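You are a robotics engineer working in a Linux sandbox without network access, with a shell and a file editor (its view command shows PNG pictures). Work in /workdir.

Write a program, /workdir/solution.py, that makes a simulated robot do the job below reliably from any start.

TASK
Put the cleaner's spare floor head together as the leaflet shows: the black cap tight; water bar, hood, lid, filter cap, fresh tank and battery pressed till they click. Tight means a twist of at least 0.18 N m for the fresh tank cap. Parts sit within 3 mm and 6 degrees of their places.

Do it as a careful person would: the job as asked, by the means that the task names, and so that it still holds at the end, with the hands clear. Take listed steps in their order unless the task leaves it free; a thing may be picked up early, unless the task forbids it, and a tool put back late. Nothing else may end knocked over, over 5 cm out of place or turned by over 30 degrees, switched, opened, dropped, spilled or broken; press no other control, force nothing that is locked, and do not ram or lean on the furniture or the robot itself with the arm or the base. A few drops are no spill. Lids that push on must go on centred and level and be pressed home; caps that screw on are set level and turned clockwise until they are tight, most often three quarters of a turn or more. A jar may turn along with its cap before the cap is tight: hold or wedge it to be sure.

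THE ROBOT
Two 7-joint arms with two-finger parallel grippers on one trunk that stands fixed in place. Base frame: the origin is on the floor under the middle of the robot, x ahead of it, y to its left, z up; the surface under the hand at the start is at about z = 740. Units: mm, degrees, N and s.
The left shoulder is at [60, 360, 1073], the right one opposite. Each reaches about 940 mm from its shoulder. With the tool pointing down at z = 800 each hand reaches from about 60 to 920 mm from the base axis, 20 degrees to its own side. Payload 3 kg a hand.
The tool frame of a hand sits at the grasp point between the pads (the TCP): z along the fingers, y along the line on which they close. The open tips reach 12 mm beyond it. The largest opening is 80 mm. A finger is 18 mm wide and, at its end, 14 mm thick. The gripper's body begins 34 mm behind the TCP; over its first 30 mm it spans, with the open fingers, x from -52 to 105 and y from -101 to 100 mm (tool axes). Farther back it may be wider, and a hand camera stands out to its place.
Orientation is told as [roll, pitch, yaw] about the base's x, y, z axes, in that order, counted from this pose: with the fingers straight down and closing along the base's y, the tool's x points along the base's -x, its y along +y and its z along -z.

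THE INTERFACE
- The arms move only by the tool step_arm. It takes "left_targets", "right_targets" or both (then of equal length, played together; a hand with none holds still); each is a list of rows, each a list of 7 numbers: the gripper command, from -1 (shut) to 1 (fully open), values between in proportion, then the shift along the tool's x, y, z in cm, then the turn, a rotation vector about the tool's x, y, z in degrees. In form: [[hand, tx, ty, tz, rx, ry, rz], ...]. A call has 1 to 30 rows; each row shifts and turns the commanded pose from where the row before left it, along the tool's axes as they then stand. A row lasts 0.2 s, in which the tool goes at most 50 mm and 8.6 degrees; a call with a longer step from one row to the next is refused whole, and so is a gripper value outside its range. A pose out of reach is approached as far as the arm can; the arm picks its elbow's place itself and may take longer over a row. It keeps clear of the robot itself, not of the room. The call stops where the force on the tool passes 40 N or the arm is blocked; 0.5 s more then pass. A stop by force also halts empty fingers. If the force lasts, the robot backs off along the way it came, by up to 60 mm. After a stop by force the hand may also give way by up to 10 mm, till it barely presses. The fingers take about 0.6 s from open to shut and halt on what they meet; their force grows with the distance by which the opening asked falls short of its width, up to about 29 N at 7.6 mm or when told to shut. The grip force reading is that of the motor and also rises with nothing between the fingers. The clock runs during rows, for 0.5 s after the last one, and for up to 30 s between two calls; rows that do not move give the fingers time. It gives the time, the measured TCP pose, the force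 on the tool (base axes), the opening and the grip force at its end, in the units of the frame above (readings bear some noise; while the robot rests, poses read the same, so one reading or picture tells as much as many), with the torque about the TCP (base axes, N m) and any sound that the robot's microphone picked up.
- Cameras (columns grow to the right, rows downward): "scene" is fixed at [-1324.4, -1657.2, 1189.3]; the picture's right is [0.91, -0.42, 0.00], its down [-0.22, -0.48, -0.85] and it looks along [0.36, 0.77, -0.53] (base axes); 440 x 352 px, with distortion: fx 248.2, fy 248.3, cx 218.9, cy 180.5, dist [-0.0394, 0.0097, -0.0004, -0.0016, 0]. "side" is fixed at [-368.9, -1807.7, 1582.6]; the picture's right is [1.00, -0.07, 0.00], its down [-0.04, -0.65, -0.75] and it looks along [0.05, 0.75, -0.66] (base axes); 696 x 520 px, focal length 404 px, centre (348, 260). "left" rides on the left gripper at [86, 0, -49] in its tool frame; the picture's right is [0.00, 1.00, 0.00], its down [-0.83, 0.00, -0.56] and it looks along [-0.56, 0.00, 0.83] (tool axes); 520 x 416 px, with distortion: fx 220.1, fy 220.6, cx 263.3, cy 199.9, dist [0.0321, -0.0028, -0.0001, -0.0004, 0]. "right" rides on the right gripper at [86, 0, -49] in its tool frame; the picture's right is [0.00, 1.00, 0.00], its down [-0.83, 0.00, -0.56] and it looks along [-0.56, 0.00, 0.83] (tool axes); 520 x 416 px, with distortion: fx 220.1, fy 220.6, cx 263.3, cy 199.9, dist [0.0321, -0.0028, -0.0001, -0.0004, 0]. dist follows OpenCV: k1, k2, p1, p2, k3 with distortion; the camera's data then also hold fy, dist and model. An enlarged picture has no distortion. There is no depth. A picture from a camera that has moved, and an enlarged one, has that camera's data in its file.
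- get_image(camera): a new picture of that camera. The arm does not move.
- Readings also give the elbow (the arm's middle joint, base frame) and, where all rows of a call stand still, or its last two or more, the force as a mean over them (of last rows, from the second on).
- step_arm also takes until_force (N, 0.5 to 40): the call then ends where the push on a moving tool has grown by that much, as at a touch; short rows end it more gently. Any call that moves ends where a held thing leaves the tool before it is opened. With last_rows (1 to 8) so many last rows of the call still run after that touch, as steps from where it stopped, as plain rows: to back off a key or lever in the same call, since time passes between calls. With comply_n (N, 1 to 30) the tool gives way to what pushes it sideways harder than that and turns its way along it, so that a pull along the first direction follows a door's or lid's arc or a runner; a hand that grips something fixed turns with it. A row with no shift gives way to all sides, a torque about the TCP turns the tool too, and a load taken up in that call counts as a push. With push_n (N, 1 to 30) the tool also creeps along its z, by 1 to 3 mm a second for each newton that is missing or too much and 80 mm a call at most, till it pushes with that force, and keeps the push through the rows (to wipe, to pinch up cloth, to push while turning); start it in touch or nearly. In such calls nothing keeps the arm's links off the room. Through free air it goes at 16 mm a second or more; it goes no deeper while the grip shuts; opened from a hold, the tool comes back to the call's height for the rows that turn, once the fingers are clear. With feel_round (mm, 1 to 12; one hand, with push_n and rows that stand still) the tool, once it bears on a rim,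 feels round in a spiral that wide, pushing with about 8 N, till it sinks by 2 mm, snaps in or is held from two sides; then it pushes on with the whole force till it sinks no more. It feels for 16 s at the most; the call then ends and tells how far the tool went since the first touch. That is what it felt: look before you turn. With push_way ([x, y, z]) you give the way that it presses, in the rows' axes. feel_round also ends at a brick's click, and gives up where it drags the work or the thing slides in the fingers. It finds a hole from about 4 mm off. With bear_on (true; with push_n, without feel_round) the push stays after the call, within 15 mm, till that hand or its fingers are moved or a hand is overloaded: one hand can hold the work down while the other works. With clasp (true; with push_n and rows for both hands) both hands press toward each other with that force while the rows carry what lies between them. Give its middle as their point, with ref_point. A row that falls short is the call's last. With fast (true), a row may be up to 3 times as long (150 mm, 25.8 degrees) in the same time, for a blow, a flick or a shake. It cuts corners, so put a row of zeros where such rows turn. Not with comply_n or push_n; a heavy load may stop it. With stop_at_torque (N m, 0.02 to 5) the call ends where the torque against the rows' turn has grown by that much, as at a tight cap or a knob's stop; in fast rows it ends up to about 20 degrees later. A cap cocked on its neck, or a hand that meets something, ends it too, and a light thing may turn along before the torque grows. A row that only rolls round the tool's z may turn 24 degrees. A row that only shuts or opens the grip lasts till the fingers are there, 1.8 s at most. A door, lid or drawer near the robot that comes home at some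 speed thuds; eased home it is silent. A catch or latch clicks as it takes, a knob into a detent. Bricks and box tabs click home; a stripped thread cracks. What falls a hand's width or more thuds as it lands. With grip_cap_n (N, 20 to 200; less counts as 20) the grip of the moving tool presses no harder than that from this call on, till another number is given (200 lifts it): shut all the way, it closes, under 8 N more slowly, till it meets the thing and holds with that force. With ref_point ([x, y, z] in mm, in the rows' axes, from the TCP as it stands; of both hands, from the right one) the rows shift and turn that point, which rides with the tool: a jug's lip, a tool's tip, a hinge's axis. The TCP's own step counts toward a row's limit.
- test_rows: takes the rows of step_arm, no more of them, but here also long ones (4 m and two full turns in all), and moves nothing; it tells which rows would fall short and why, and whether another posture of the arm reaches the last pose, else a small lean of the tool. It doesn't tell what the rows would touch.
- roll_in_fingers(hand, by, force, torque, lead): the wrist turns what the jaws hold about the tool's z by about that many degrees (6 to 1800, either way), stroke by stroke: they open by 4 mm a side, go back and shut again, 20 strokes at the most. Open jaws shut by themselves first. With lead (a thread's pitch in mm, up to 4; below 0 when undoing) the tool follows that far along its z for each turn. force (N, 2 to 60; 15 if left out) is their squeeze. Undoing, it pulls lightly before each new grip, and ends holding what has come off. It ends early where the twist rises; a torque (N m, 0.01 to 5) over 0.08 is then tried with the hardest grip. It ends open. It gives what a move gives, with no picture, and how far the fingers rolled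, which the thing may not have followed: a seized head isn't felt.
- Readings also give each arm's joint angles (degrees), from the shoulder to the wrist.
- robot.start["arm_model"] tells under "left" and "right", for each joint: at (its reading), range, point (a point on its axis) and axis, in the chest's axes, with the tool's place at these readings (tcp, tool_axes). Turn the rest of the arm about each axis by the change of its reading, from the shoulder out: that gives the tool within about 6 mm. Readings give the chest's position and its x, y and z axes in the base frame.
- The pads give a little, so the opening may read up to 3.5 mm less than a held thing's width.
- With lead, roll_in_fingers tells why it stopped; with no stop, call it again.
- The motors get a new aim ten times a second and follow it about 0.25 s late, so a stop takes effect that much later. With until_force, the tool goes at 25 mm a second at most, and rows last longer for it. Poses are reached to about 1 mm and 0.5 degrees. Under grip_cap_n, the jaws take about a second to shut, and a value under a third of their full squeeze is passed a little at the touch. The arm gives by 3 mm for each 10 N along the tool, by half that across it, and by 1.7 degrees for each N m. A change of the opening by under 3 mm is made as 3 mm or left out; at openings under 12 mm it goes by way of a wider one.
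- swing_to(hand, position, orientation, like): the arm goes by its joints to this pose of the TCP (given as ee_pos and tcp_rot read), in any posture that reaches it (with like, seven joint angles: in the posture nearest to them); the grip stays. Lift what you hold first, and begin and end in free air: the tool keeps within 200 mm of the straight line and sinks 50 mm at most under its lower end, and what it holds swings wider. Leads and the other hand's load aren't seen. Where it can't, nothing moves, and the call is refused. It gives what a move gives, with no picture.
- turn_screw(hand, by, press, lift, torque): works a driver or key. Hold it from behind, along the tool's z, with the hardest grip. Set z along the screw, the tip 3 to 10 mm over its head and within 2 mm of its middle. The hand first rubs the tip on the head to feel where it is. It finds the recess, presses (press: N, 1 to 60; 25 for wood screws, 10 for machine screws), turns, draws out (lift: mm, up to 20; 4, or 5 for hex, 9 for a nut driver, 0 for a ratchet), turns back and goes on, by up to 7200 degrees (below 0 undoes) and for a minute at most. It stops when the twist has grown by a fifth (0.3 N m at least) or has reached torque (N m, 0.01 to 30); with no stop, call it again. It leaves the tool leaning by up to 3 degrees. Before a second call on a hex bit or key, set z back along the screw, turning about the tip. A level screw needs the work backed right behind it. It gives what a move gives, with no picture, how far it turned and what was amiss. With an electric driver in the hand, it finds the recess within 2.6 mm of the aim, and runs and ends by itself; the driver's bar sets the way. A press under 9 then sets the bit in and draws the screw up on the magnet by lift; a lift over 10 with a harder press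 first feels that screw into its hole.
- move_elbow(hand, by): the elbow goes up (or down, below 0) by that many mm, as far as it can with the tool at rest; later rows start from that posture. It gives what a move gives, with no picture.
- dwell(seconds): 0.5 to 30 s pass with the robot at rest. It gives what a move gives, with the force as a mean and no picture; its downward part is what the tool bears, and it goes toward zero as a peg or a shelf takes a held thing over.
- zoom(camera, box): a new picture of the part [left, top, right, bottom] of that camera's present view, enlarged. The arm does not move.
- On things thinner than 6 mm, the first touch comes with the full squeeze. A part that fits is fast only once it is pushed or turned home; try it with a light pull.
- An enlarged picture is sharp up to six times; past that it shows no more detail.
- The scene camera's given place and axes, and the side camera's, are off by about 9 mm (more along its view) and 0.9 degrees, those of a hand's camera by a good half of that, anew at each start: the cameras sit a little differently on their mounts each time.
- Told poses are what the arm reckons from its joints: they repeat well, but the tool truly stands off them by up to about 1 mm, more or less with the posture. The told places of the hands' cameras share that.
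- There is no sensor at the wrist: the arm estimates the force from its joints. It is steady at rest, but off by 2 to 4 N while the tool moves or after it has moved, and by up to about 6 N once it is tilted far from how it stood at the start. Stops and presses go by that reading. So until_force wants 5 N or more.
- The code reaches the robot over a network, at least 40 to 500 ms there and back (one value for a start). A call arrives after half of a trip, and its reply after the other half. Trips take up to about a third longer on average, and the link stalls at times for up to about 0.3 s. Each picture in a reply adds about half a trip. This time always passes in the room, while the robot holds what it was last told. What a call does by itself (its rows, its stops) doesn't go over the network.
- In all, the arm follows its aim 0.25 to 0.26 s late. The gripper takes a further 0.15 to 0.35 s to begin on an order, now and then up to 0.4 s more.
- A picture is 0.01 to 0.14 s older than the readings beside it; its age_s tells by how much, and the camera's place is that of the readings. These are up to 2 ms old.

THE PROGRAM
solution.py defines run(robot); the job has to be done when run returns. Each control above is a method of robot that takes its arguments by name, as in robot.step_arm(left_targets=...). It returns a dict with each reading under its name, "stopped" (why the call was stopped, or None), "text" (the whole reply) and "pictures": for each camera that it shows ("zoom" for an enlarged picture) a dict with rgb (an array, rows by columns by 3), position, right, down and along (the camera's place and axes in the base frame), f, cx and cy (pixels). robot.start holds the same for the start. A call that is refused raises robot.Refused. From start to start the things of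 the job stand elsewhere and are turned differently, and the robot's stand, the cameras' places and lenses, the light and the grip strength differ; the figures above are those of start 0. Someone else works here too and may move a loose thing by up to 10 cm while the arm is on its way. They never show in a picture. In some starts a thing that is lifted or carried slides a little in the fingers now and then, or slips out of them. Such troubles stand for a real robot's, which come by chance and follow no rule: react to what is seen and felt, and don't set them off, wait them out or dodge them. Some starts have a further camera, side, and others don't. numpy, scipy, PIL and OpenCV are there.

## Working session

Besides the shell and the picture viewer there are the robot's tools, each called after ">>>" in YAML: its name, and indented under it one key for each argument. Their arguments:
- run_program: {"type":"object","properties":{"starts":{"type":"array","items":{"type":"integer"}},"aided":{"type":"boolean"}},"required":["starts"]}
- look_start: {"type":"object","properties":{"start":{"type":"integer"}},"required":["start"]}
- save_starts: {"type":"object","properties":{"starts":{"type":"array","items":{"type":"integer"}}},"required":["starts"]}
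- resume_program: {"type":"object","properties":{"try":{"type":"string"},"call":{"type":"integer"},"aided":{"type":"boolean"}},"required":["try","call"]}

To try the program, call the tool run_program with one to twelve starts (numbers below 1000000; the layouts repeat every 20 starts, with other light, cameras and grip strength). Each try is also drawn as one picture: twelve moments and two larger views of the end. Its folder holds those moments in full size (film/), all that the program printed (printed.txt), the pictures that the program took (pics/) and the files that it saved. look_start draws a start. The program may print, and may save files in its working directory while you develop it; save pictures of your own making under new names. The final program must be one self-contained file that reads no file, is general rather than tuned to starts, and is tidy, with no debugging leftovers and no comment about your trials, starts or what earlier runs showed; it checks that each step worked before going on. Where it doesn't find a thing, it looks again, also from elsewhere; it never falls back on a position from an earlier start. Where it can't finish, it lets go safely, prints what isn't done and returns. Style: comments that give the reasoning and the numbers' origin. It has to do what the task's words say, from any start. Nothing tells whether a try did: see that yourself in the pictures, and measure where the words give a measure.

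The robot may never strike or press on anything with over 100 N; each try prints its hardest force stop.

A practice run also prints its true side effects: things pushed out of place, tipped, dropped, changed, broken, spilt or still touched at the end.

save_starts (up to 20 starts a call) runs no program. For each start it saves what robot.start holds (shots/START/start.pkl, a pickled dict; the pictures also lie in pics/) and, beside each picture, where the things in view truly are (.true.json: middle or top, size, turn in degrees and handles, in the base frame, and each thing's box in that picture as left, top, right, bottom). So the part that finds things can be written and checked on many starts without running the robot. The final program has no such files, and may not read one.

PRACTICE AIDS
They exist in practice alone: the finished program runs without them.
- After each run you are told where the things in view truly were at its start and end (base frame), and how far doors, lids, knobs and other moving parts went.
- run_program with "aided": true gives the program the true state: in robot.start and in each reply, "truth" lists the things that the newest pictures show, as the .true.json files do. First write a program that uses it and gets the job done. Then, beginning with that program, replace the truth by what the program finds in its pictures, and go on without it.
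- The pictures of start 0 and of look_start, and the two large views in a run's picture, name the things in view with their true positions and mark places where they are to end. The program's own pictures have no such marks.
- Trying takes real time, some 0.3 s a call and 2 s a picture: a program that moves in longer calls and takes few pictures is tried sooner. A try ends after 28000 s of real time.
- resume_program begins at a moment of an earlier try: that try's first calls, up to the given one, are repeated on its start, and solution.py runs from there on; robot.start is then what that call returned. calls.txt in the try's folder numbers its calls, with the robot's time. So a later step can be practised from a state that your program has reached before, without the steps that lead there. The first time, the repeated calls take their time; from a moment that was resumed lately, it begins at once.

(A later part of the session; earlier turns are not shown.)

>>> run_program:
  starts: [18]
  aided: true

```text
start 18: the program ran to its end; ended at 582 s after 347 calls; force stops 1, the hardest at 40 N; side effects: none; picture: runs/013_start18/film.png
truly, at the start (base frame, mm): floor head chassis middle [533.0, 88.0, 778.0], turned -90.0 degrees; rear wheel middle [681.0, 418.0, 766.0], turned -91.0 degrees; short roller middle [438.0, 355.0, 767.0], turned -91.0 degrees; lint comb middle [576.0, 352.0, 758.0], turned -91.0 degrees; rear wheel middle [680.0, 364.0, 766.0], turned -91.0 degrees; short roller middle [515.0, 354.0, 767.0], turned -91.0 degrees; lint comb middle [618.0, 351.0, 758.0], turned -91.0 degrees; small dirty-water tank middle [653.0, -124.0, 783.0], turned -84.0 degrees; dirt basket middle [674.0, -301.0, 777.0], turned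 -84.0 degrees; red float middle [480.0, -201.0, 756.0], turned -84.0 degrees; foam filter middle [473.0, -135.0, 755.0], turned -84.0 degrees; inlet sieve middle [477.0, -266.0, 755.0], turned -84.0 degrees; water bar middle [401.0, -222.0, 755.0], turned -71.0 degrees; roller hood middle [562.0, 494.0, 763.0], turned -1.0 degrees; dirty tank lid middle [547.0, -314.0, 757.0], turned -84.0 degrees; filter cap middle [545.0, -130.0, 757.0], turned -84.0 degrees
truly, at the end (base frame, mm): floor head chassis middle [533.0, 88.0, 778.0], turned -90.0 degrees; rear wheel middle [649.0, -4.0, 763.0], turned -90.0 degrees; short roller middle [432.0, 156.0, 765.0], turned -90.0 degrees; lint comb middle [466.0, 21.0, 776.0], turned -90.0 degrees; rear wheel middle [649.0, 179.0, 763.0], turned -90.0 degrees; short roller middle [432.0, 20.0, 765.0], turned -90.0 degrees; lint comb middle [467.0, 156.0, 776.0], turned -90.0 degrees; small dirty-water tank middle [566.0, -4.0, 801.0], turned -90.0 degrees; dirt basket middle [565.0, -4.0, 799.0], turned -90.0 degrees; foam filter middle [566.0, -3.0, 860.0], turned 180.0 degrees; water bar middle [495.0, 88.0, 776.0], turned -90.0 degrees; roller hood middle [438.0, 88.0, 799.0], turned -90.0 degrees; dirty tank lid middle [566.0, -4.0, 848.0], turned -90.0 degrees; filter cap middle [566.0, -4.0, 863.0], turned -100.0 degrees; small fresh-water tank middle [566.0, 180.0, 806.0], turned -90.0 degrees; fresh tank cap middle [543.0, 180.0, 852.0], turned 156.0 degrees
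```

```bash
cd /workdir && ls && ls dev runs && wc -l dev/*.py solution.py && cat solution.py
```

```text
dev
pics
runs
shots
solution.py
start0
dev:
Mleft.pkl
Mright.pkl
__pycache__
arm.py
ba.py
ba2.py
cal1.py
cal2.py
cal_chassis.pkl
cal_finger.pkl
core.py
data.py
delta18.pkl
ex.py
found.pkl
geo.py
gt.pkl
harness.py
job.py
m_chassis.py
m_parts.py
mont.py
ov.py
p_chassis.pkl
p_left2.pkl
p_left3.pkl
p_right.pkl
p_right2.pkl
parts.py
pfit.py
rec.py
see.py
sheet.py
sheet0.png
sheet1.png
sheet2.png
sheet3.png
sheet4.png
t.png
t.py
t2.png
t2.py
t_survey.py
tab.py
tri.py
vw.py

runs:
002_start1
003_start0
004_start0
005_start18
006_start18
007_start18
008_start100
008_start101
008_start102
008_start103
008_start104
008_start105
008_start106
008_start107
008_start108
008_start109
009_start111
009_start113
009_start115
009_start116
009_start117
009_start119
010_start18
011_start18
012_start18
013_start18
   70 dev/arm.py
   41 dev/ba.py
   22 dev/ba2.py
   27 dev/cal1.py
   58 dev/cal2.py
  153 dev/core.py
   14 dev/data.py
   47 dev/ex.py
   23 dev/geo.py
   27 dev/harness.py
  233 dev/job.py
   35 dev/m_chassis.py
   51 dev/m_parts.py
   15 dev/mont.py
    4 dev/ov.py
   33 dev/parts.py
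   49 dev/pfit.py
   26 dev/rec.py
  157 dev/see.py
   10 dev/sheet.py
   14 dev/t.py
    9 dev/t2.py
   34 dev/t_survey.py
   13 dev/tab.py
   21 dev/tri.py
   17 dev/vw.py
    8 solution.py
 1211 total
import sys; sys.path.insert(0,'/workdir/dev')
import harness,job
def run(robot):
    rb=harness.attach(job,robot,0)
    try:
        J=job.Job(rb); J.survey(); harness.save_state(J,rb)
        for key,at in job.STEPS: J.install(key,at); harness.save_state(J,rb)
    finally: rb.save()
```

```bash
cd /workdir && cat dev/core.py
```

```text
import numpy as np, cv2
from scipy.spatial.transform import Rotation as Rot

def turn(axis, deg):
    return Rot.from_euler(axis, deg, degrees=True).as_matrix()
def pose(p=(0,0,0), R=np.eye(3)):
    T=np.eye(4); T[:3,:3]=R; T[:3,3]=p; return T
def apply(T,P): return np.asarray(P,float)@T[:3,:3].T+T[:3,3]
inv=np.linalg.inv
def nudge(d): return pose(d[:3],Rot.from_rotvec(d[3:],degrees=True).as_matrix())
def unit(v): return v/np.maximum(np.linalg.norm(v,axis=-1,keepdims=True),1e-9)

def outline(hx,hy,r):
    if hx==hy and r>=hx:
        a=np.arange(32)*np.pi/16; return hx*np.c_[np.cos(a),np.sin(a)]
    r=max(r,.2); a=np.linspace(0,np.pi/2,6); q=np.c_[hx-r+r*np.cos(a),hy-r+r*np.sin(a)]
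    return np.vstack([q,q[::-1]*[-1,1],-q,q[::-1]*[1,-1]])
class Solid:
    def __init__(s,rings,colour,caps=(1,1)):
        s.rings=np.array(rings,float); s.caps=caps
        s.colours=colour if isinstance(colour,list) else [colour]*(len(rings)+1)
    def at(s,p=(0,0,0),R=np.eye(3)):
        r=s.rings@np.asarray(R,float).T+p
        return Solid(r if np.linalg.det(R)>0 else r[:,::-1],s.colours,s.caps)
def loft(hx,hy,r,profile,colour,caps=(1,1)):
    return Solid([np.c_[o,np.full(len(o),z)] for d,z in profile for o in [outline(hx-d,hy-d,r-d)]],colour,caps)
def lathe(profile,colour,caps=(1,1)):
    return Solid([np.c_[outline(r,r,r),np.full(32,z)] for r,z in profile],colour,caps)
ALONG_X=np.array([[0,0,1.],[1,0,0],[0,1,0]])
def prism(section,x0,x1,colour):
    "section: (y,z) counter-clockwise"
    return Solid([[(x,y,z) for y,z in section] for x in (x0,x1)],colour)
def box(x0,x1,y0,y1,z0,z1,colour): return prism([(y0,z0),(y1,z0),(y1,z1),(y0,z1)],x0,x1,colour)
MIRROR=np.diag([-1.,1,1])
def both(*solids): return [*solids,*[s.at(R=MIRROR) for s in solids]]

def mesh_edges(solids):
    A,B,N1,N2,C=[],[],[],[],[]
    for s in solids:
        r=s.rings; nx=np.roll(r,-1,1)
        n=unit(np.cross(nx[:-1]-r[1:],nx[1:]-r[:-1]))
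        ends=[unit(np.cross(r[k],nx[k]).sum(0))*sg for k,sg in((0,-1),(-1,1))]
        ext=np.concatenate([np.broadcast_to(ends[0],n[:1].shape),n,np.broadcast_to(ends[1],n[:1].shape)])
        if not s.caps[0]: ext[0]=[0,0,1]
        if not s.caps[1]: ext[-1]=[0,0,1]
        C+=list(np.repeat(s.colours[1:]+s.colours[1:-1],r.shape[1]));A+=[r,r[:-1]];B+=[nx,r[1:]];N1+=[ext[:-1],np.roll(n,1,1)];N2+=[ext[1:],n]
    return [np.concatenate([x.reshape(-1,3) for x in X]) for X in (A,B,N1,N2)]+[np.array(C)]
def surface(solids,step):
    P,N,C=[],[],[]
    for s in solids:
        r=s.rings; nx=np.roll(r,-1,1)
        for k in range(len(r)-1):
            m=int(np.linalg.norm(r[k+1]-r[k],axis=1).max()/step)+1
            cnt=(np.maximum(np.linalg.norm(nx[k]-r[k],axis=1),np.linalg.norm(nx[k+1]-r[k+1],axis=1))/step).astype(int)+1
            j=np.repeat(np.arange(len(cnt)),cnt); t=((np.arange(len(j))-np.repeat(np.cumsum(cnt)-cnt,cnt)+.5)/cnt[j])[:,None]
            a=r[k,j]*(1-t)+nx[k,j]*t;b=r[k+1,j]*(1-t)+nx[k+1,j]*t;u=((np.arange(m)+.5)/m)[:,None,None]
            P.append((a*(1-u)+b*u).reshape(-1,3)); N.append(np.tile(unit(np.cross(nx[k]-r[k+1],nx[k+1]-r[k]))[j],(m,1))); C+=[s.colours[k+1]]*len(P[-1])
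        for k,sg in((0,-1),(-1,1)):
            if not s.caps[k]: continue
            n=unit(np.cross(r[k],nx[k]).sum(0)); e=nx[k]-r[k]; u=unit(e[np.argmax((e*e).sum(1))]); B=np.array([u,np.cross(n,u)]); q=(r[k]-r[k,0])@B.T
            lo,hi=q.min(0),q.max(0); cnt=((hi-lo)/step).astype(int)+1; cell=(hi-lo)/cnt
            m=np.zeros(cnt[::-1],np.uint8); cv2.fillPoly(m,[np.round(((q-lo)/cell-.5)*16).astype(np.int32)],1,shift=4)
            P.append(r[k,0]+(lo+(np.argwhere(m)[:,::-1]+.5)*cell)@B); N.append(np.tile(n*sg,(len(P[-1]),1))); C+=[s.colours[k]]*len(P[-1])
    return np.concatenate(P),np.concatenate(N),np.array(C)
class Model:
    def __init__(s,solids,step=1.2):
        s.solids=solids; s.step=step
        A,B,N1,N2,mark=mesh_edges(solids); L=np.linalg.norm(B-A,axis=1); end=np.cumsum(L)
        d=np.arange(.5,end[-1],1.0); s.ei=i=np.searchsorted(end,d); s.et=t=(1-(end[i]-d)/L[i])[:,None]
        s.P=A[i]*(1-t)+B[i]*t; s.T=unit(B-A)[i]; s.N1=N1[i]; s.N2=N2[i]; s.sharp=(s.N1*s.N2).sum(1)<.9
        s.edge_colour=mark[i]; s.mark=s.edge_colour=='mark'; s.group=np.argmax(abs(s.T),1)+3*s.mark
        s.skin,s.normal,s.colour=surface([x for x in solids if x.colours[0]!='mark'],step)
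        s.lo,s.hi=s.skin.min(0),s.skin.max(0); s.mid=(s.lo+s.hi)/2

class View:
    def __init__(s,p,delta=np.eye(4)):
        s.rgb=p['rgb']; u,_,vt=np.linalg.svd(np.c_[p['right'],p['down'],p['along']]); s.told=pose(p['position'],u@vt)
        s.f=np.array([p['f'],p.get('fy',p['f'])]); s.pp=np.array([p['cx'],p['cy']])-PIX; s.dist=np.array(p.get('dist',[0]*5),float)
        s.T=s.told@delta; s._feat=None; s.cache={}; s.cast=np.zeros(2); s.size=np.array(s.rgb.shape[1::-1])
    @property
    def c(s): return s.T[:3,3]
    def local(s,P): return (np.asarray(P,float)-s.T[:3,3])@s.T[:3,:3]
    def project(s,P):
        q=s.local(P); z=np.maximum(q[...,2],1e-3); x=q[...,0]/z; y=q[...,1]/z
        k1,k2,p1,p2,k3=s.dist
        if k1:
            r=np.minimum(x*x+y*y,4); g=1+r*(k1+r*(k2+r*k3)); x,y=x*g+2*p1*x*y+p2*(r+2*x*x),y*g+p1*(r+2*y*y)+2*p2*x*y
        return np.stack([x,y],-1)*s.f+s.pp
    def ray(s,uv):
        K=np.array([[s.f[0],0,s.pp[0]],[0,s.f[1],s.pp[1]],[0,0,1]])
        n=cv2.undistortPoints(np.asarray(uv,float).reshape(-1,1,2),K,s.dist).reshape(-1,2)
        return unit(np.c_[n,np.ones(len(n))]@s.T[:3,:3].T)
    def inside(s,uv,m=0): return ((uv>=m)&(uv<=s.size-1-m)).all(-1)
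    @property
    def feat(s):
        if s._feat is None:
            l=np.log(cv2.GaussianBlur(s.rgb.astype(np.float32),(0,0),.7)+20)
            s._feat=l@np.array([[.33,1.2,0],[.34,-1.2,-1.2],[.33,0,1.2]],np.float32)
        return s._feat
PIX=0.
def depth_map(v,P,cell):
    uv=v.project(P); ok=v.inside(uv); ij=(uv[ok]/cell).astype(int); shape=(v.size/cell).astype(int)+1
    z=np.full(shape[0]*shape[1],1e4,np.float32); np.minimum.at(z,ij[:,1]*shape[0]+ij[:,0],np.linalg.norm(P[ok]-v.c,axis=1).astype(np.float32))
    return z.reshape(shape[::-1])
def cover(v,P,spacing=2.5):
    depth=v.local(P)[:,2]; P,depth=P[depth>20],depth[depth>20]; size=np.ceil(1.3**np.ceil(np.log(spacing*v.f[0]/depth/2)/np.log(1.3))).astype(int)
    z=depth_map(v,P[:0],2)
    for k in np.unique(size): z=np.minimum(z,cv2.erode(depth_map(v,P[size==k],2),np.ones((k,k),np.uint8)))
    return z
def visible_edges(v,m,T,others=(),gap=4,margin=3):
    P=apply(T,m.P); e=apply(inv(T),v.c)-m.P; D=np.linalg.norm(e,axis=1); e/=D[:,None]
    a,b=(m.N1*e).sum(1),(m.N2*e).sum(1)
    uv=v.project(P)
    ok=np.where(m.sharp,np.maximum(a,b)>.03,a*b<0)&v.inside(uv,margin)&(abs((m.T*e).sum(1))<.95)
    i=np.flatnonzero(ok)
    if not len(i): return i
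    scale=v.f[0]/np.percentile(v.local(P[i])[:,2],10); i=i[::max(1,int(gap/scale))]
    cell=1.25*m.step*scale; ij=(uv[i]/cell).astype(int)
    z=depth_map(v,apply(T,m.skin-.4*m.normal),cell); z=cv2.dilate(z,np.array([[0,1,0],[1,1,1],[0,1,0]],np.uint8))
    ok=D[i]<z[ij[:,1],ij[:,0]]+1.
    if len(others): ij=(uv[i]/2).astype(int); ok&=D[i]<others[ij[:,1],ij[:,0]]+6
    return i[ok]
def measure(v,P,Tn,reach,K=10):
    """returns J (N,3: mm of residual per mm of point move), candidates offsets (N,K) in mm, strengths, mm per px"""
    uv=v.project(P); G=np.stack([v.project(P+d)-uv for d in np.eye(3)*.1],-1)*10
    t=unit(np.einsum('nij,nj->ni',G,Tn)); n=t[:,::-1]*[1,-1]
    J=np.einsum('ni,nij->nj',n,G); px=1/np.linalg.norm(J,axis=1); J*=px[:,None]
    L=max(int(np.ceil(reach/np.median(px))),2)+2; s=np.arange(-L,L+1)
    prof=0
    for k in(-1.5,0,1.5):
        q=(uv[:,None]+n[:,None]*s[:,None]+t[:,None]*k).astype(np.float32)
        prof=prof+cv2.remap(v.feat,q,None,cv2.INTER_LINEAR,borderMode=cv2.BORDER_REPLICATE)
    g=np.linalg.norm(prof[:,2:]-prof[:,:-2],axis=2)/3
    a,b,c=g[:,:-2],g[:,1:-1],g[:,2:]
    w=np.where((b>a)&(b>=c),b*b/(b*b+.06**2),0); off=(s[2:-2]+.5*(a-c)/np.minimum(a-2*b+c,-1e-6))*px[:,None]
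    w,off=[np.pad(x,((0,0),(0,K))) for x in(w,off)]; o=np.argsort(-w,1)[:,:K]
    w=np.take_along_axis(w,o,1)
    return J,np.where(w>0,np.take_along_axis(off,o,1),0),w,px
def em(J,off,w,px,prior,d0,sigmas):
    """J (N,M). prior: information matrix; d0: prior mean"""
    d=np.zeros(J.shape[1])
    for sg in sigmas:
        s2=(sg*sg+(.5*px)**2)[:,None]
        e=off-(J@d)[:,None]; p=w*np.exp(-e*e/(2*s2)); tot=p.sum(1); W=tot/(tot+.15)/s2[:,0]; y=(p*off).sum(1)/np.maximum(tot,1e-12)
        H=(J*W[:,None]).T@J*.1
        d=np.linalg.solve(H+prior,J.T@(W*y)*.1+prior@d0)
    return d,p.max(1),H
def draw(v,m,T,im=None,sc=1,col=(0,0,255),others=(),g=.6):
    if im is None: im=cv2.resize((255*(v.rgb[:,:,::-1]/255.)**g).astype(np.uint8),None,fx=sc,fy=sc,interpolation=cv2.INTER_CUBIC)
    i=visible_edges(v,m,T,others,gap=4/sc)
    for u in np.round((v.project(apply(T,m.P[i]))+.5)*sc-.5).astype(int):
        if 0<=u[0]<im.shape[1] and 0<=u[1]<im.shape[0]: im[u[1],u[0]]=col; im[u[1],max(u[0]-1,0)]=col
    return im
```

```bash
cd /workdir && cat dev/arm.py dev/parts.py
```

```text
from core import *
DOWN=np.diag([-1.,1,-1])
def spin(v): return cv2.Rodrigues(np.radians(np.asarray(v,float)))[0]
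def rotvec(R): return Rot.from_matrix(R).as_rotvec(degrees=True)
def shift(T,d): return pose(T[:3,3]+d,T[:3,:3])
MOUNT=pose((86,0,-49),turn('xyz',[-34.23,0,90]))
class Arm:
    def __init__(s,rig,name):
        s.rig,s.name=rig,name; m=rig.now['arm_model'][name]
        chest=pose(rig.now['chest position'],np.array(rig.now['chest axes']).T)
        s.q0=np.array(m['at']); s.range=np.array(m['range']); s.points=apply(chest,m['point']); s.axes=unit(np.array(m['axis'])@chest[:3,:3].T)
        u,_,vt=np.linalg.svd(np.array(m['tool_axes']).T); s.tool=chest@pose(m['tcp'],u@vt)
        s.roll_sign=np.sign(s.axes[6]@s.tool[:3,2]); s.opening=80.; s.mount=MOUNT; s.cast=np.zeros(2); s.lens=View(rig.now['pictures'][name]); s.holds=None
    def read(s,key): return s.rig.now[s.name+'_'+key]
    @property
    def pose(s): return pose(s.read('ee_pos'),turn('xyz',s.read('tcp_rot'))@DOWN)
    @property
    def joints(s): return np.array(s.read('joint angles'))
    def forward(s,q):
        R,t=np.eye(3),np.zeros(3); P,A=[],[]
        for p,a,d in zip(s.points,s.axes,q-s.q0):
            P.append(R@p+t); A.append(R@a); R=R@spin(a*d); t=P[-1]-R@p
        return pose(t,R)@s.tool,np.array(P),np.array(A)
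    def solve(s,T,q=None):
        if q is None:
            q=s.q0.copy(); a,b=(T[:2,3]-s.points[0,:2])@[1,1j],(s.tool[:2,3]-s.points[0,:2])@[1,1j]
            q[0]+=np.angle(a/b,deg=True)*s.axes[0,2]
            F=s.forward(q)[0]; x=F[:3,:3].T@T[:3,0]; q[6]+=np.degrees(np.arctan2(x[1],x[0]))*s.roll_sign
        q=np.array(q,float); lo,hi=s.range.T+[[5],[-5]]; W=np.array([1,1,.4,1,.7,1,1])
        for _ in range(30):
            F,P,A=s.forward(q); e=np.r_[T[:3,3]-F[:3,3],3*rotvec(T[:3,:3]@F[:3,:3].T)]
            if np.abs(e).max()<.5:
                q[6]=(q[6]-lo[6])%360+lo[6]
                return q if q[6]<hi[6] else None
            J=np.r_[np.cross(A,F[:3,3]-P).T*np.pi/180,3*A.T]*W
            d=W*(J.T@np.linalg.solve(J@J.T+.05*np.eye(6),e)); q+=d*min(1,20/np.abs(d).max())
            q[:6]=np.clip(q[:6],lo[:6],hi[:6])
    def rows(s,targets,step=45):
        T,q=s.pose,s.joints; rows=[]
        for G in targets:
            roll=0
            if np.linalg.norm(rotvec(T[:3,:3].T@G[:3,:3]))>20 or np.linalg.norm(G[:2,3]-T[:2,3])>100:
                goal=s.solve(G)
                if goal is not None: roll=(goal[6]-q[6])*s.roll_sign; q=goal
            rest=rotvec(T[:3,:3].T@G[:3,:3]@turn('z',-roll)); d=G[:3,3]-T[:3,3]
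            n=int(max(np.linalg.norm(d)/step,np.linalg.norm(rest+[0,0,roll])/7.5))+1
            while True:
                R=[T[:3,:3]@spin(rest*t)@spin([0,0,roll*t]) for t in np.linspace(0,1,n+1)]
                turns=[rotvec(a.T@b) for a,b in zip(R,R[1:])]
                if np.linalg.norm(turns,axis=1).max()<8.3: break
                n+=1
            rows+=[[*(a.T@d/n/10),*r] for a,r in zip(R,turns)]; T=G
        return rows
    def send(s,rows,**options):
        for i in range(0,len(rows),30):
            reply=s.rig.call('step_arm',**{s.name+'_targets':[[s.opening/40-1,*map(float,r)] for r in rows[i:i+30]]},**options)
            if reply['stopped']: break
        return reply
    def go(s,*targets,step=45,**options): return s.send(s.rows(targets,step),**options)
    def grip(s,opening,**options):
        s.opening=float(np.clip(opening,0,80)); return s.send([[0]*6],**options)
    def view(s,box=None):
        if box is None: p=s.rig.call('get_image',camera=s.name)['pictures'][s.name]
        else: p=s.rig.call('zoom',camera=s.name,box=[int(round(b)) for b in box])['pictures']['zoom']
        v=View(p); v.T=s.pose@s.mount; v.cast=s.cast; return v
class Rig:
    def __init__(s,robot):
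        s.robot=robot; s.now=dict(robot.start); s.arms=[Arm(s,n) for n in('left','right')]
    def call(s,name,**args):
        reply=getattr(s.robot,name)(**args); s.now.update(reply); return reply
from core import *
def slotted(x0,x1,y0,y1,top,y,half,floor,colour='slate'):
    return prism([(y0,8),(y1,8),(y1,top),(y+half+3,top),(y+half,top-5),(y+half,floor),(y-half,floor),(y-half,top-5),(y-half-3,top),(y0,top)],x0,x1,colour)
def bay(hx,hy,r,top,wall,colour):
    return loft(hx,hy,r,[(0,22),(0,top),(.4*wall,top),(wall,top-wall),(wall,22)],colour,(0,0))
def axled(profile,colours):
    return lathe([(r,-z) for r,z in profile[::-1]]+profile,colours[:0:-1]+colours).at(R=ALONG_X)
def ring(outer,inner,z,colour): return lathe([(outer,z),(outer,z+.1),(inner,z+.1),(inner,z)],colour,(0,0))
SHAPES=dict(
 chassis=[loft(136,84,6,[(0,8),(0,21),(1,22)],'slate').at((0,8,0)),box(-4,4,-122,-75.2,8,42,'slate'),
    *both(slotted(124.3,132.1,-130,-58,52,-102,5.5,20),box(132.1,135.7,-130,-58,8,52,'teal'),slotted(4,11.8,-122,-75.2,42,-102,5.5,20),
          bay(52.8,6.8,3,32,2,'slate').at((68,-67,0)),lathe([(8,22),(8,34),(5.7,34),(4.2,32.5),(4.2,22)],'blue',(0,0)).at((100,-38,0)),
          *[s.at((92,0,0)) for s in both(slotted(9.1,17,91.2,130,32,116,4.5,18.5),box(17,19.9,91.2,130,8,32,'slate'))]),
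    bay(31.7,51.7,5.2,40,3,'teal').at((92,32,0)),bay(29.7,51.7,5.2,40,3,'teal').at((-92,32,0)),bay(25.5,33.5,5.1,36,3,'teal').at((0,14,0)),
    loft(25,15,8,[(0,22),(0,31.5),(3,34.5)],'slate').at((0,72,0)),lathe([(16,34.5),(16,76),(12.9,76),(11.9,75),(11.9,34.5)],'steel',(0,0)).at((0,72,0))],
 leaflet=[box(-212,212,0,1,0,300,'paper').at((0,0,3),turn('x',-30)),box(-212,212,2,190,0,2,'paper')],
 wheel=[axled([(22,6.5),(20.5,8),(15,8),(15,8.1),(4,8.1),(4,14),(3,15)],['tyre','tyre','tyre','hub','hub','steel','steel','steel'])],
 roller=[axled([(23,50),(21,52),(21,53),(5,53),(5,62)],['fleece','fleece','teal','teal','steel','steel'])],
 comb=[box(-50,50,-4,4,0,28,'orange')]+[box(x-1.1,x+1.1,-4,4,20,28,'mark') for x in np.linspace(-45.7,45.7,18)],
 bar=[loft(115,7.1,2.9,[(0,10.7),(0,23.2),(.8,24)],'blue'),*both(lathe([(3.8,0),(3.8,10.7)],'blue').at((100,0,0)))]+[lathe([(1.4,24),(1.4,24.1)],'mark').at((x,0,0)) for x in range(-90,91,20)],
 hood=[prism([(-40,0),(39.5,0),(39.5,16.3),(30,19.7),(15,21.9),(0,22.7),(-15,21.9),(-30,19.7),(-40,16.3)],-139.5,139.5,'teal'),
    loft(22,10,4,[(0,22.7),(0,36),(2,38)],'grey'),box(-136.5,136.5,-36.3,-27.1,19.4,20.4,'white'),box(-136.5,136.5,-41.3,-40,1,14.3,'white')],
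 dirty=[loft(28,48,4.4,[(0,0),(0,78),(1.8,78),(1.8,4)],'smoke'),loft(28.2,48.2,4.4,[(0,67.6),(0,73.9)],'smoke',(0,0))],
 basket=[loft(24.3,44.2,4,[(0,0),(0,23.5),(3,23.5),(3,3.8)],'yellow'),lathe([(4.9,3.8),(4.9,64),(2.9,66)],'yellow')],
 float=[lathe([(5.6,0),(16,0),(16,23),(15,24),(7.6,24),(5.6,22),(5.6,0)],'red',(0,0))],
 lid=[loft(25.8,45,3,[(0,0),(0,6)],'lid'),loft(28,48,5,[(0,6),(0,13.8),(.9,14.7)],'lid'),lathe([(20.9,14.7),(20.9,25.3),(19.6,27),(19.2,27),(17.9,25.7),(17.9,14.7)],'lid',(0,0))],
 foam=[lathe([(17.3,0),(17.3,20.8),(16.1,22)],'green')],
 vent=[lathe([(24.7,0),(24.7,26),(23.7,27)],'white')]+[ring(r+1.6,r,27,'mark') for r in(4.2,9.2,14.2,19.2)],
 fresh=[loft(25.7,47.6,7,[(0,0),(0,23.7)],'base'),loft(25.7,47.6,7,[(0,23.7),(0,66.9),(3.1,70)],'milk',(0,1)),lathe([(16.8,70),(16.8,87.2),(14.1,87.2),(14.1,70.1)],'milk',(0,0)).at((0,-23,0))],
 sieve=[lathe([(13.4,0),(13.4,15),(16.4,15),(16.4,23),(12.8,23),(11.8,22),(11.8,2)],['mesh','mesh','blue','blue','blue','blue','blue','blue'])],
 cap=[lathe([(21,0),(21,25.5),(20.5,26)],'black')],
 battery=[loft(22.1,30.1,4.5,[(0,0),(0,40)],'base'),loft(22.1,30.1,4.5,[(0,40),(0,46.1),(1.9,48)],'grey',(0,1)),*[box(-9.9,9.9,y-2.8,y+2.8,48,48.3,'teal') for y in(-19,19)]])
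NAMES={'floor head chassis':'chassis','rear wheel':'wheel','short roller':'roller','lint comb':'comb','small dirty-water tank':'dirty','dirt basket':'basket','red float':'float','foam filter':'foam','inlet sieve':'sieve','water bar':'bar','roller hood':'hood','dirty tank lid':'lid','filter cap':'vent','small fresh-water tank':'fresh','fresh tank cap':'cap','battery pack':'battery'}
```

```bash
cd /workdir && cat dev/see.py
```

```text
from arm import *
from parts import *
MODELS={k:Model(s,{'leaflet':3,'chassis':1.5}.get(k,1.2)) for k,s in SHAPES.items()}
for m in MODELS.values(): m.bold=m.solids[0].colours[-1] if m.solids[0].colours[-1] in('orange','red','green','blue','yellow') else None
TABLE=740.
def hand_boxes(opening):
    h=opening/2
    finger=[(-8.8,8.8,0,14.3,-6.5,12),(-9.5,9.5,7.5,19,-12,-6.5),(-10,10,10,22,-17,-12),(-10.5,10.5,12.5,25,-34,-17)]
    B=[(a,b,c+h,d+h,e,f) for a,b,c,d,e,f in finger]; B+=[(a,b,-d,-c,e,f) for a,b,c,d,e,f in B]
    return np.array(B+[(-23,23,-102,102,-55,-34),(-31,31,-102,102,-110,-55),(-52,-29,-18,18,-83,-45),(23,115,-16,16,-90,-45),(-55,55,-55,55,-260,-100)],float).reshape(-1,3,2)
CORNERS=np.array([[i,j,k] for i in(0,1) for j in(0,1) for k in(0,1)])
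def hand_mask(v,tool,opening):
    m=np.zeros(v.size[::-1],np.uint8)
    for b in hand_boxes(opening)[:9]:
        P=(b+[-1,1])[[0,1,2],CORNERS]; P[:,1]=np.clip(P[:,1],-75,75)
        if P[0,2]<-50: P[:,2]=np.maximum(P[:,2],-45)
        cv2.fillConvexPoly(m,cv2.convexHull(np.round(v.project(apply(tool,P))).astype(np.int32)),1)
    v.free=m==0
def tones(v):
    l=np.log(cv2.GaussianBlur(v.rgb.astype(np.float32),(0,0),.7)+8)
    return np.stack([l.mean(2),l[...,0]-l[...,1],l[...,1]-l[...,2]],-1)
WOOD=np.array([.26,.37])
def white_balance(v):
    c=tones(v)[v.free][:,1:]; m=WOOD+[.04,.04]
    for s in(.1,.08,.06,.05,.04,.04,.04): m=np.average(c,0,np.exp(-((c-m)**2).sum(1)/2/s**2)*(c.sum(1)>m.sum()-.15))
    return m-WOOD
COLOURS=dict(slate=(4.1,0,-.02),steel=(4.4,.02,.01),lid=(4.2,.02,0),black=(3.7,.02,0),base=(3.8,.01,0),tyre=(4.55,.03,.02),mesh=(4.2,.03,0),grey=(4.8,-.01,-.01),smoke=(4.65,.01,.05),
  white=(5.1,.02,.04),hub=(5.,.03,.04),fleece=(5.1,0,.03),milk=(5.1,.02,-.03),paper=(5.,.03,.07),
  teal=(4.3,-.7,0),blue=(4.5,-.37,-.39),orange=(4.3,.6,.6),yellow=(4.4,.17,.9),red=(4.55,.9,.11),green=(4.55,-.65,.49))
def likeness(v,name):
    if name not in v.cache:
        if 'tones' not in v.cache:
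            F=v.cache['tones']=tones(v)-np.r_[0,v.cast].astype(np.float32)
            u=unit(WOOD); a=F[...,1:]@u; b=F[...,1:]@[u[1],-u[0]]
            v.cache['ground']=np.exp(-.5*(((a-np.clip(a,.15,.5))/.04)**2+(b/.045)**2+((F[...,0]-4.65)/.5)**2))+.05
        F=v.cache['tones']; l,*c=COLOURS[name]; n=np.linalg.norm(c)
        if n<.2: d=(((F[...,1:]-c)/.05)**2).sum(-1)+((F[...,0]-l)/.35)**2
        else:
            u=unit(np.array(c)); a=F[...,1:]@u; b=F[...,1:]@[u[1],-u[0]]
            d=((a-np.clip(a,n*(.8 if name=='orange' else .45),2*n))/.06)**2+(b/(.04+.12*abs(a)))**2+((F[...,0]-l)/.8)**2
        L=np.exp(-d/2); v.cache[name]=(L/(L+v.cache['ground'])).astype(np.float32)
    return v.cache[name]
def sample(im,uv): return cv2.remap(im,np.asarray(uv,np.float32),None,cv2.INTER_LINEAR)
def edges_seen(v,m,T,hide):
    i=visible_edges(v,m,T,hide); ij=v.project(apply(T,m.P[i])).round().astype(int)
    return i[v.free[ij[:,1],ij[:,0]]]
def balance(group):
    w=(np.bincount(group)[group]+3.)**-.75; return w/w.sum()
def agreement(J,off,w,weight,reach,tol):
    k=slice(None,None,len(J)//600+1); J,off,w,weight=J[k],off[k],w[k],weight[k]/weight[k].sum()
    s=np.arange(-reach-tol,reach+tol,tol/3); table=(w[...,None]*np.exp(-((off[...,None]-s)/tol)**2/2)).max(1)
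    return lambda D:table[np.arange(len(J)),np.clip(((D@J.T-s[0])*3/tol+.5).astype(int),0,len(s)-1)]@weight
def scatter(agree,sigma):
    rng=np.random.default_rng(0); score=lambda D:agree(D)-.004*((D/sigma)**2).sum(-1)
    D=rng.normal(size=(3000,6))*sigma*rng.uniform(.2,1.5,(3000,1)); D=D[np.argsort(-score(D))[:24]]
    for spread in(.4,.25,.15,.08):
        tries=D[:,None]+rng.normal(size=(24,60,6))*sigma*spread*np.linspace(0,1.5,60)[:,None]
        D=tries[np.arange(24),score(tries).argmax(1)]
    return D[score(D).argmax()]
def fit(items,views,sigma,reach,fine,hide=None,axes=np.eye(3),pivot=None):
    """items: (model, pose) pairs that move as one. sigma: prior sd (mm x3, deg x3). Returns the move and the share of edges met."""
    first,T=items[0]; pivot=apply(T,first.mid) if pivot is None else pivot; F=pose(pivot,axes)
    sigma=np.array(sigma,float); prior=np.diag(1/np.r_[sigma,.25/np.linalg.norm(first.hi-first.mid)]**2); moved=np.zeros(7); tol=max(reach/8,1.5*fine); G=np.eye(4)
    covers=[() if hide is None else cover(v,hide) for v in views]
    for k,r in enumerate((reach,2.5*tol,3*fine)):
        rows=[]
        for v,z in zip(views,covers):
            for m,T in items:
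                T=G@T; i=edges_seen(v,m,T,z)
                if len(i)<8: continue
                P=apply(T,m.P[i]); J,off,w,px=measure(v,P,m.T[i]@T[:3,:3].T,r)
                e=apply(inv(T),v.c)-m.P[i]; rim=(((m.N1[i]*e).sum(1)>0)!=((m.N2[i]*e).sum(1)>0))&~m.mark[i]; w*=colour_cue(v,m,T,i,J,off,px,rim)
                rows.append((np.c_[J@axes,np.cross(P-pivot,J)@axes*np.pi/180,((P-apply(T,m.mid))*J).sum(1)],off,w,px,m.group[i]+6*rim))
        if not rows: return G,0
        J,off,w,px,t=[np.concatenate(x) for x in zip(*rows)]
        if k==0: d=scatter(agreement(J[:,:6],off,w,balance(t),reach,tol),sigma)
        else: d,p,H=em(J,off,w,px,prior,-moved,np.linspace(r/3,fine,4))
        moved[:6]+=d[:6]; G=F@nudge(d[:6])@inv(F)@G
    return G,p@balance(t)
def colour_cue(v,m,T,i,J,off,px,rim):
    if m.bold is None: return 1
    rim=rim&(m.edge_colour[i]==m.bold)
    P=apply(T,m.P[i])[:,None]; n=unit(J)[:,None]; out=np.sign((((m.N1[i]+m.N2[i])@T[:3,:3].T)*J).sum(1))[:,None]; gap=np.maximum(2.5*px,1)[:,None]
    inside,outside=[sample(likeness(v,m.bold),v.project(P+n*(off+side*out*gap)[...,None])) for side in(-1,1)]
    return np.where(rim[:,None],np.clip(.25+1.5*(inside-outside),.2,1),1)
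def hue_match(m,T,views):
    k=np.arange(0,len(m.skin),len(m.skin)//700+1); P=apply(T,m.skin[k]); N=m.normal[k]@T[:3,:3].T; seen={}
    for v in views:
        uv=v.project(P); face=(unit(v.c-P)*N).sum(1); i=np.flatnonzero(v.inside(uv,1)&(face>0))
        if not len(i): continue
        cell=2.5*v.f[0]/v.local(P[i])[:,2].mean(); z=depth_map(v,apply(T,m.skin),cell); ij=(uv[i]/cell).astype(int); px=uv[i].round().astype(int)
        ok=(np.linalg.norm(P[i]-v.c,axis=1)<z[ij[:,1],ij[:,0]]+5)&v.free[px[:,1],px[:,0]]
        for c in set(m.colour[k[i]]):
            j=ok&(m.colour[k[i]]==c); seen[c]=seen.get(c,0)+np.array([likeness(v,c)[px[j,1],px[j,0]]@face[i[j]],face[i[j]].sum()])
    return sum(a/(b+1e-9)**.5 for a,b in seen.values())/(sum(b**.5 for a,b in seen.values())+1e-9)
class Sweep:
    def __init__(s,views,lo,hi,cell=3.):
        s.views,s.cell,s.lo=views,cell,np.array(lo,float); s.layers={}; s.cache={}
        s.xy=np.stack(np.meshgrid(*[np.arange(a,b,cell) for a,b in zip(lo,hi)],indexing='ij'),-1); s.shape=s.xy.shape[:2]
        s.grain=[]
        for v in views:
            gx,gy=[cv2.Sobel(v.feat,-1,*d,scale=.25) for d in((1,0),(0,1))]
            e=((gx+1j*gy)**2).sum(-1); e/=abs(e)+.1**2
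            blur=max(.6,1.3*v.f[0]/(v.c[2]-TABLE))
            s.grain.append(cv2.GaussianBlur(np.dstack([e.real,e.imag]).astype(np.float32),(0,0),blur))
    def layer(s,level,what):
        if level not in s.layers:
            P=np.dstack([s.xy,np.full(s.shape,TABLE+level*2*s.cell)]); L=[]
            for v in s.views:
                uv=v.project(P).astype(np.float32); L.append((uv,sample(v.free.astype(np.float32),uv)*(unit(v.c-P)[...,2]**4).astype(np.float32)))
            total=sum(w for _,w in L)+.05; s.layers[level]=[(uv,w/total) for uv,w in L]
        if (level,what) not in s.cache:
            out=0
            for v,g,(uv,w) in zip(s.views,s.grain,s.layers[level]):
                if what=='edge':
                    e=sample(g,uv)@np.complex64([1,1j]); n=np.sqrt(e); a,b=[d[...,0]*n.real+d[...,1]*n.imag for d in np.gradient(uv,axis=(0,1))]
                    out=out+w*abs(e)*(a+1j*b)**2/(a*a+b*b+1e-9)
                else: out=out+w*sample(likeness(v,what),uv)
            s.cache[level,what]=out
        return s.cache[level,what]
    def scan(s,m,R,floor,period,middle=0):
        S=m.skin@R.T; c=(S.min(0)+S.max(0))/2; c[2]=S[:,2].min()-floor; S-=c; E=m.P@R.T-c; t=m.T@R.T
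        radius=np.linalg.norm(S[:,:2],axis=1).max(); n=int(radius/2)+2; top=np.zeros((2*n+1,2*n+1)); cell=lambda P:tuple((P[:,:2]/2+n).round().astype(int).T)
        np.maximum.at(top,cell(S),S[:,2]); low=cv2.erode(top,np.ones((3,3)))
        a,b=m.N1@R[2],m.N2@R[2]
        e=np.flatnonzero(np.where(m.sharp,np.maximum(a,b)>.3,(a>0)!=(b>0))&~m.mark&(abs(t[:,2])<.6)&(E[:,2]>low[cell(E)]-1)&(E[:,2]<floor+130)); e=e[np.searchsorted(np.cumsum(balance(m.group[e])),np.linspace(.005,.995,90))]
        f=np.flatnonzero((m.normal@R[2]>.3)&(S[:,2]>top[cell(S)]-3-m.step)&(S[:,2]<floor+130)); f=np.random.default_rng(0).choice(f,50)
        pad=int(radius/s.cell)+2; padded={}; H,W=s.shape
        def at(p,what):
            key=int(round((p[2]-TABLE)/2/s.cell)),what
            if key not in padded: padded[key]=np.pad(s.layer(*key),pad)
            i,j=(p[:2]/s.cell).round().astype(int)+pad; return padded[key][i:i+H,j:j+W]
        best=np.full(s.shape,-1.); yaws=np.zeros(s.shape)
        for yaw in middle+period*np.linspace(-.5,.5,int(period/np.clip(230/radius,2,12))+1,False):
            Z=turn('z',yaw); across=(-((t[e]@Z.T)@[1,-1j,0])**2).astype(np.complex64)
            edge=sum(at(p,'edge')*w for p,w in zip(E[e]@Z.T,across)).real/len(e)
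            hue=sum(at(p,k) for p,k in zip(S[f]@Z.T,m.colour[f]))/len(f)
            score=edge*(hue+.2); yaws[score>best]=yaw; best=np.maximum(best,score)
        return best,lambda i,j:pose([*s.xy[i,j],0],turn('z',yaws[i,j]))@pose(-c,R)

FINGER_EDGES=np.array([[(6.8,2.1,11),(8.1,11.9,10.4)],[(9.3,9.2,9),(9.55,9.15,-4)],[(7.5,7.75,-6.4),(-8,7.75,-6.4)],[(-8.05,2,-5.9),(-8.1,6.5,-6)],
  [(9.35,14.2,7.5),(9.45,14.2,-4.5)],[(9.55,15.5,-6.35),(10.85,23.5,-20.3)],[(-8.25,7.75,-6.45),(-9,12.95,-15.45)],[(11.05,25,-23),(11.05,25.05,-29)]])
def find_mount(shots):
    """shots: (view, opening)"""
    def rows(mount,reach):
        out=[]
        for v,opening in shots:
            a,b=(FINGER_EDGES+[0,opening/2,0]).transpose(1,0,2); a,b=[np.r_[x,x*[1,-1,1]] for x in(a,b)]
            P=np.concatenate([a+t*(b-a) for t in np.linspace(.05,.95,10)]); t=np.tile(unit(b-a),(10,1))
            v.T=mount; ok=v.inside(v.project(P),3); J,off,w,px=measure(v,P[ok],t[ok],reach,14); J=J@mount[:3,:3]
            out.append((-np.c_[J,np.cross(v.local(P[ok]),J)*np.pi/180],off,w,px))
        return [np.concatenate(x) for x in zip(*out)]
    J,off,w,px=rows(MOUNT,22); g=np.arange(-19.5,20,1.5); D=np.stack(np.meshgrid(g,g,g),-1).reshape(-1,3)
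    mount=MOUNT@pose(D[np.argmax(agreement(J[:,:3],off,w,np.ones(len(J)),22,1.)(D))])
    for reach,sigmas in((3,(1.5,1.2,1,1)),(2,(.8,.6,.5,.5)),(1.5,(.5,.4,.3)),(1,(.3,.2,.15)),(1,(.15,.1,.1,.1))):
        off=inv(mount)@MOUNT; d,p,H=em(*rows(mount,reach),np.diag(1/np.array([6]*3+[.6]*3)**2),np.r_[off[:3,3],rotvec(off[:3,:3])],sigmas); mount=mount@nudge(d)
    return mount,p.mean()
```

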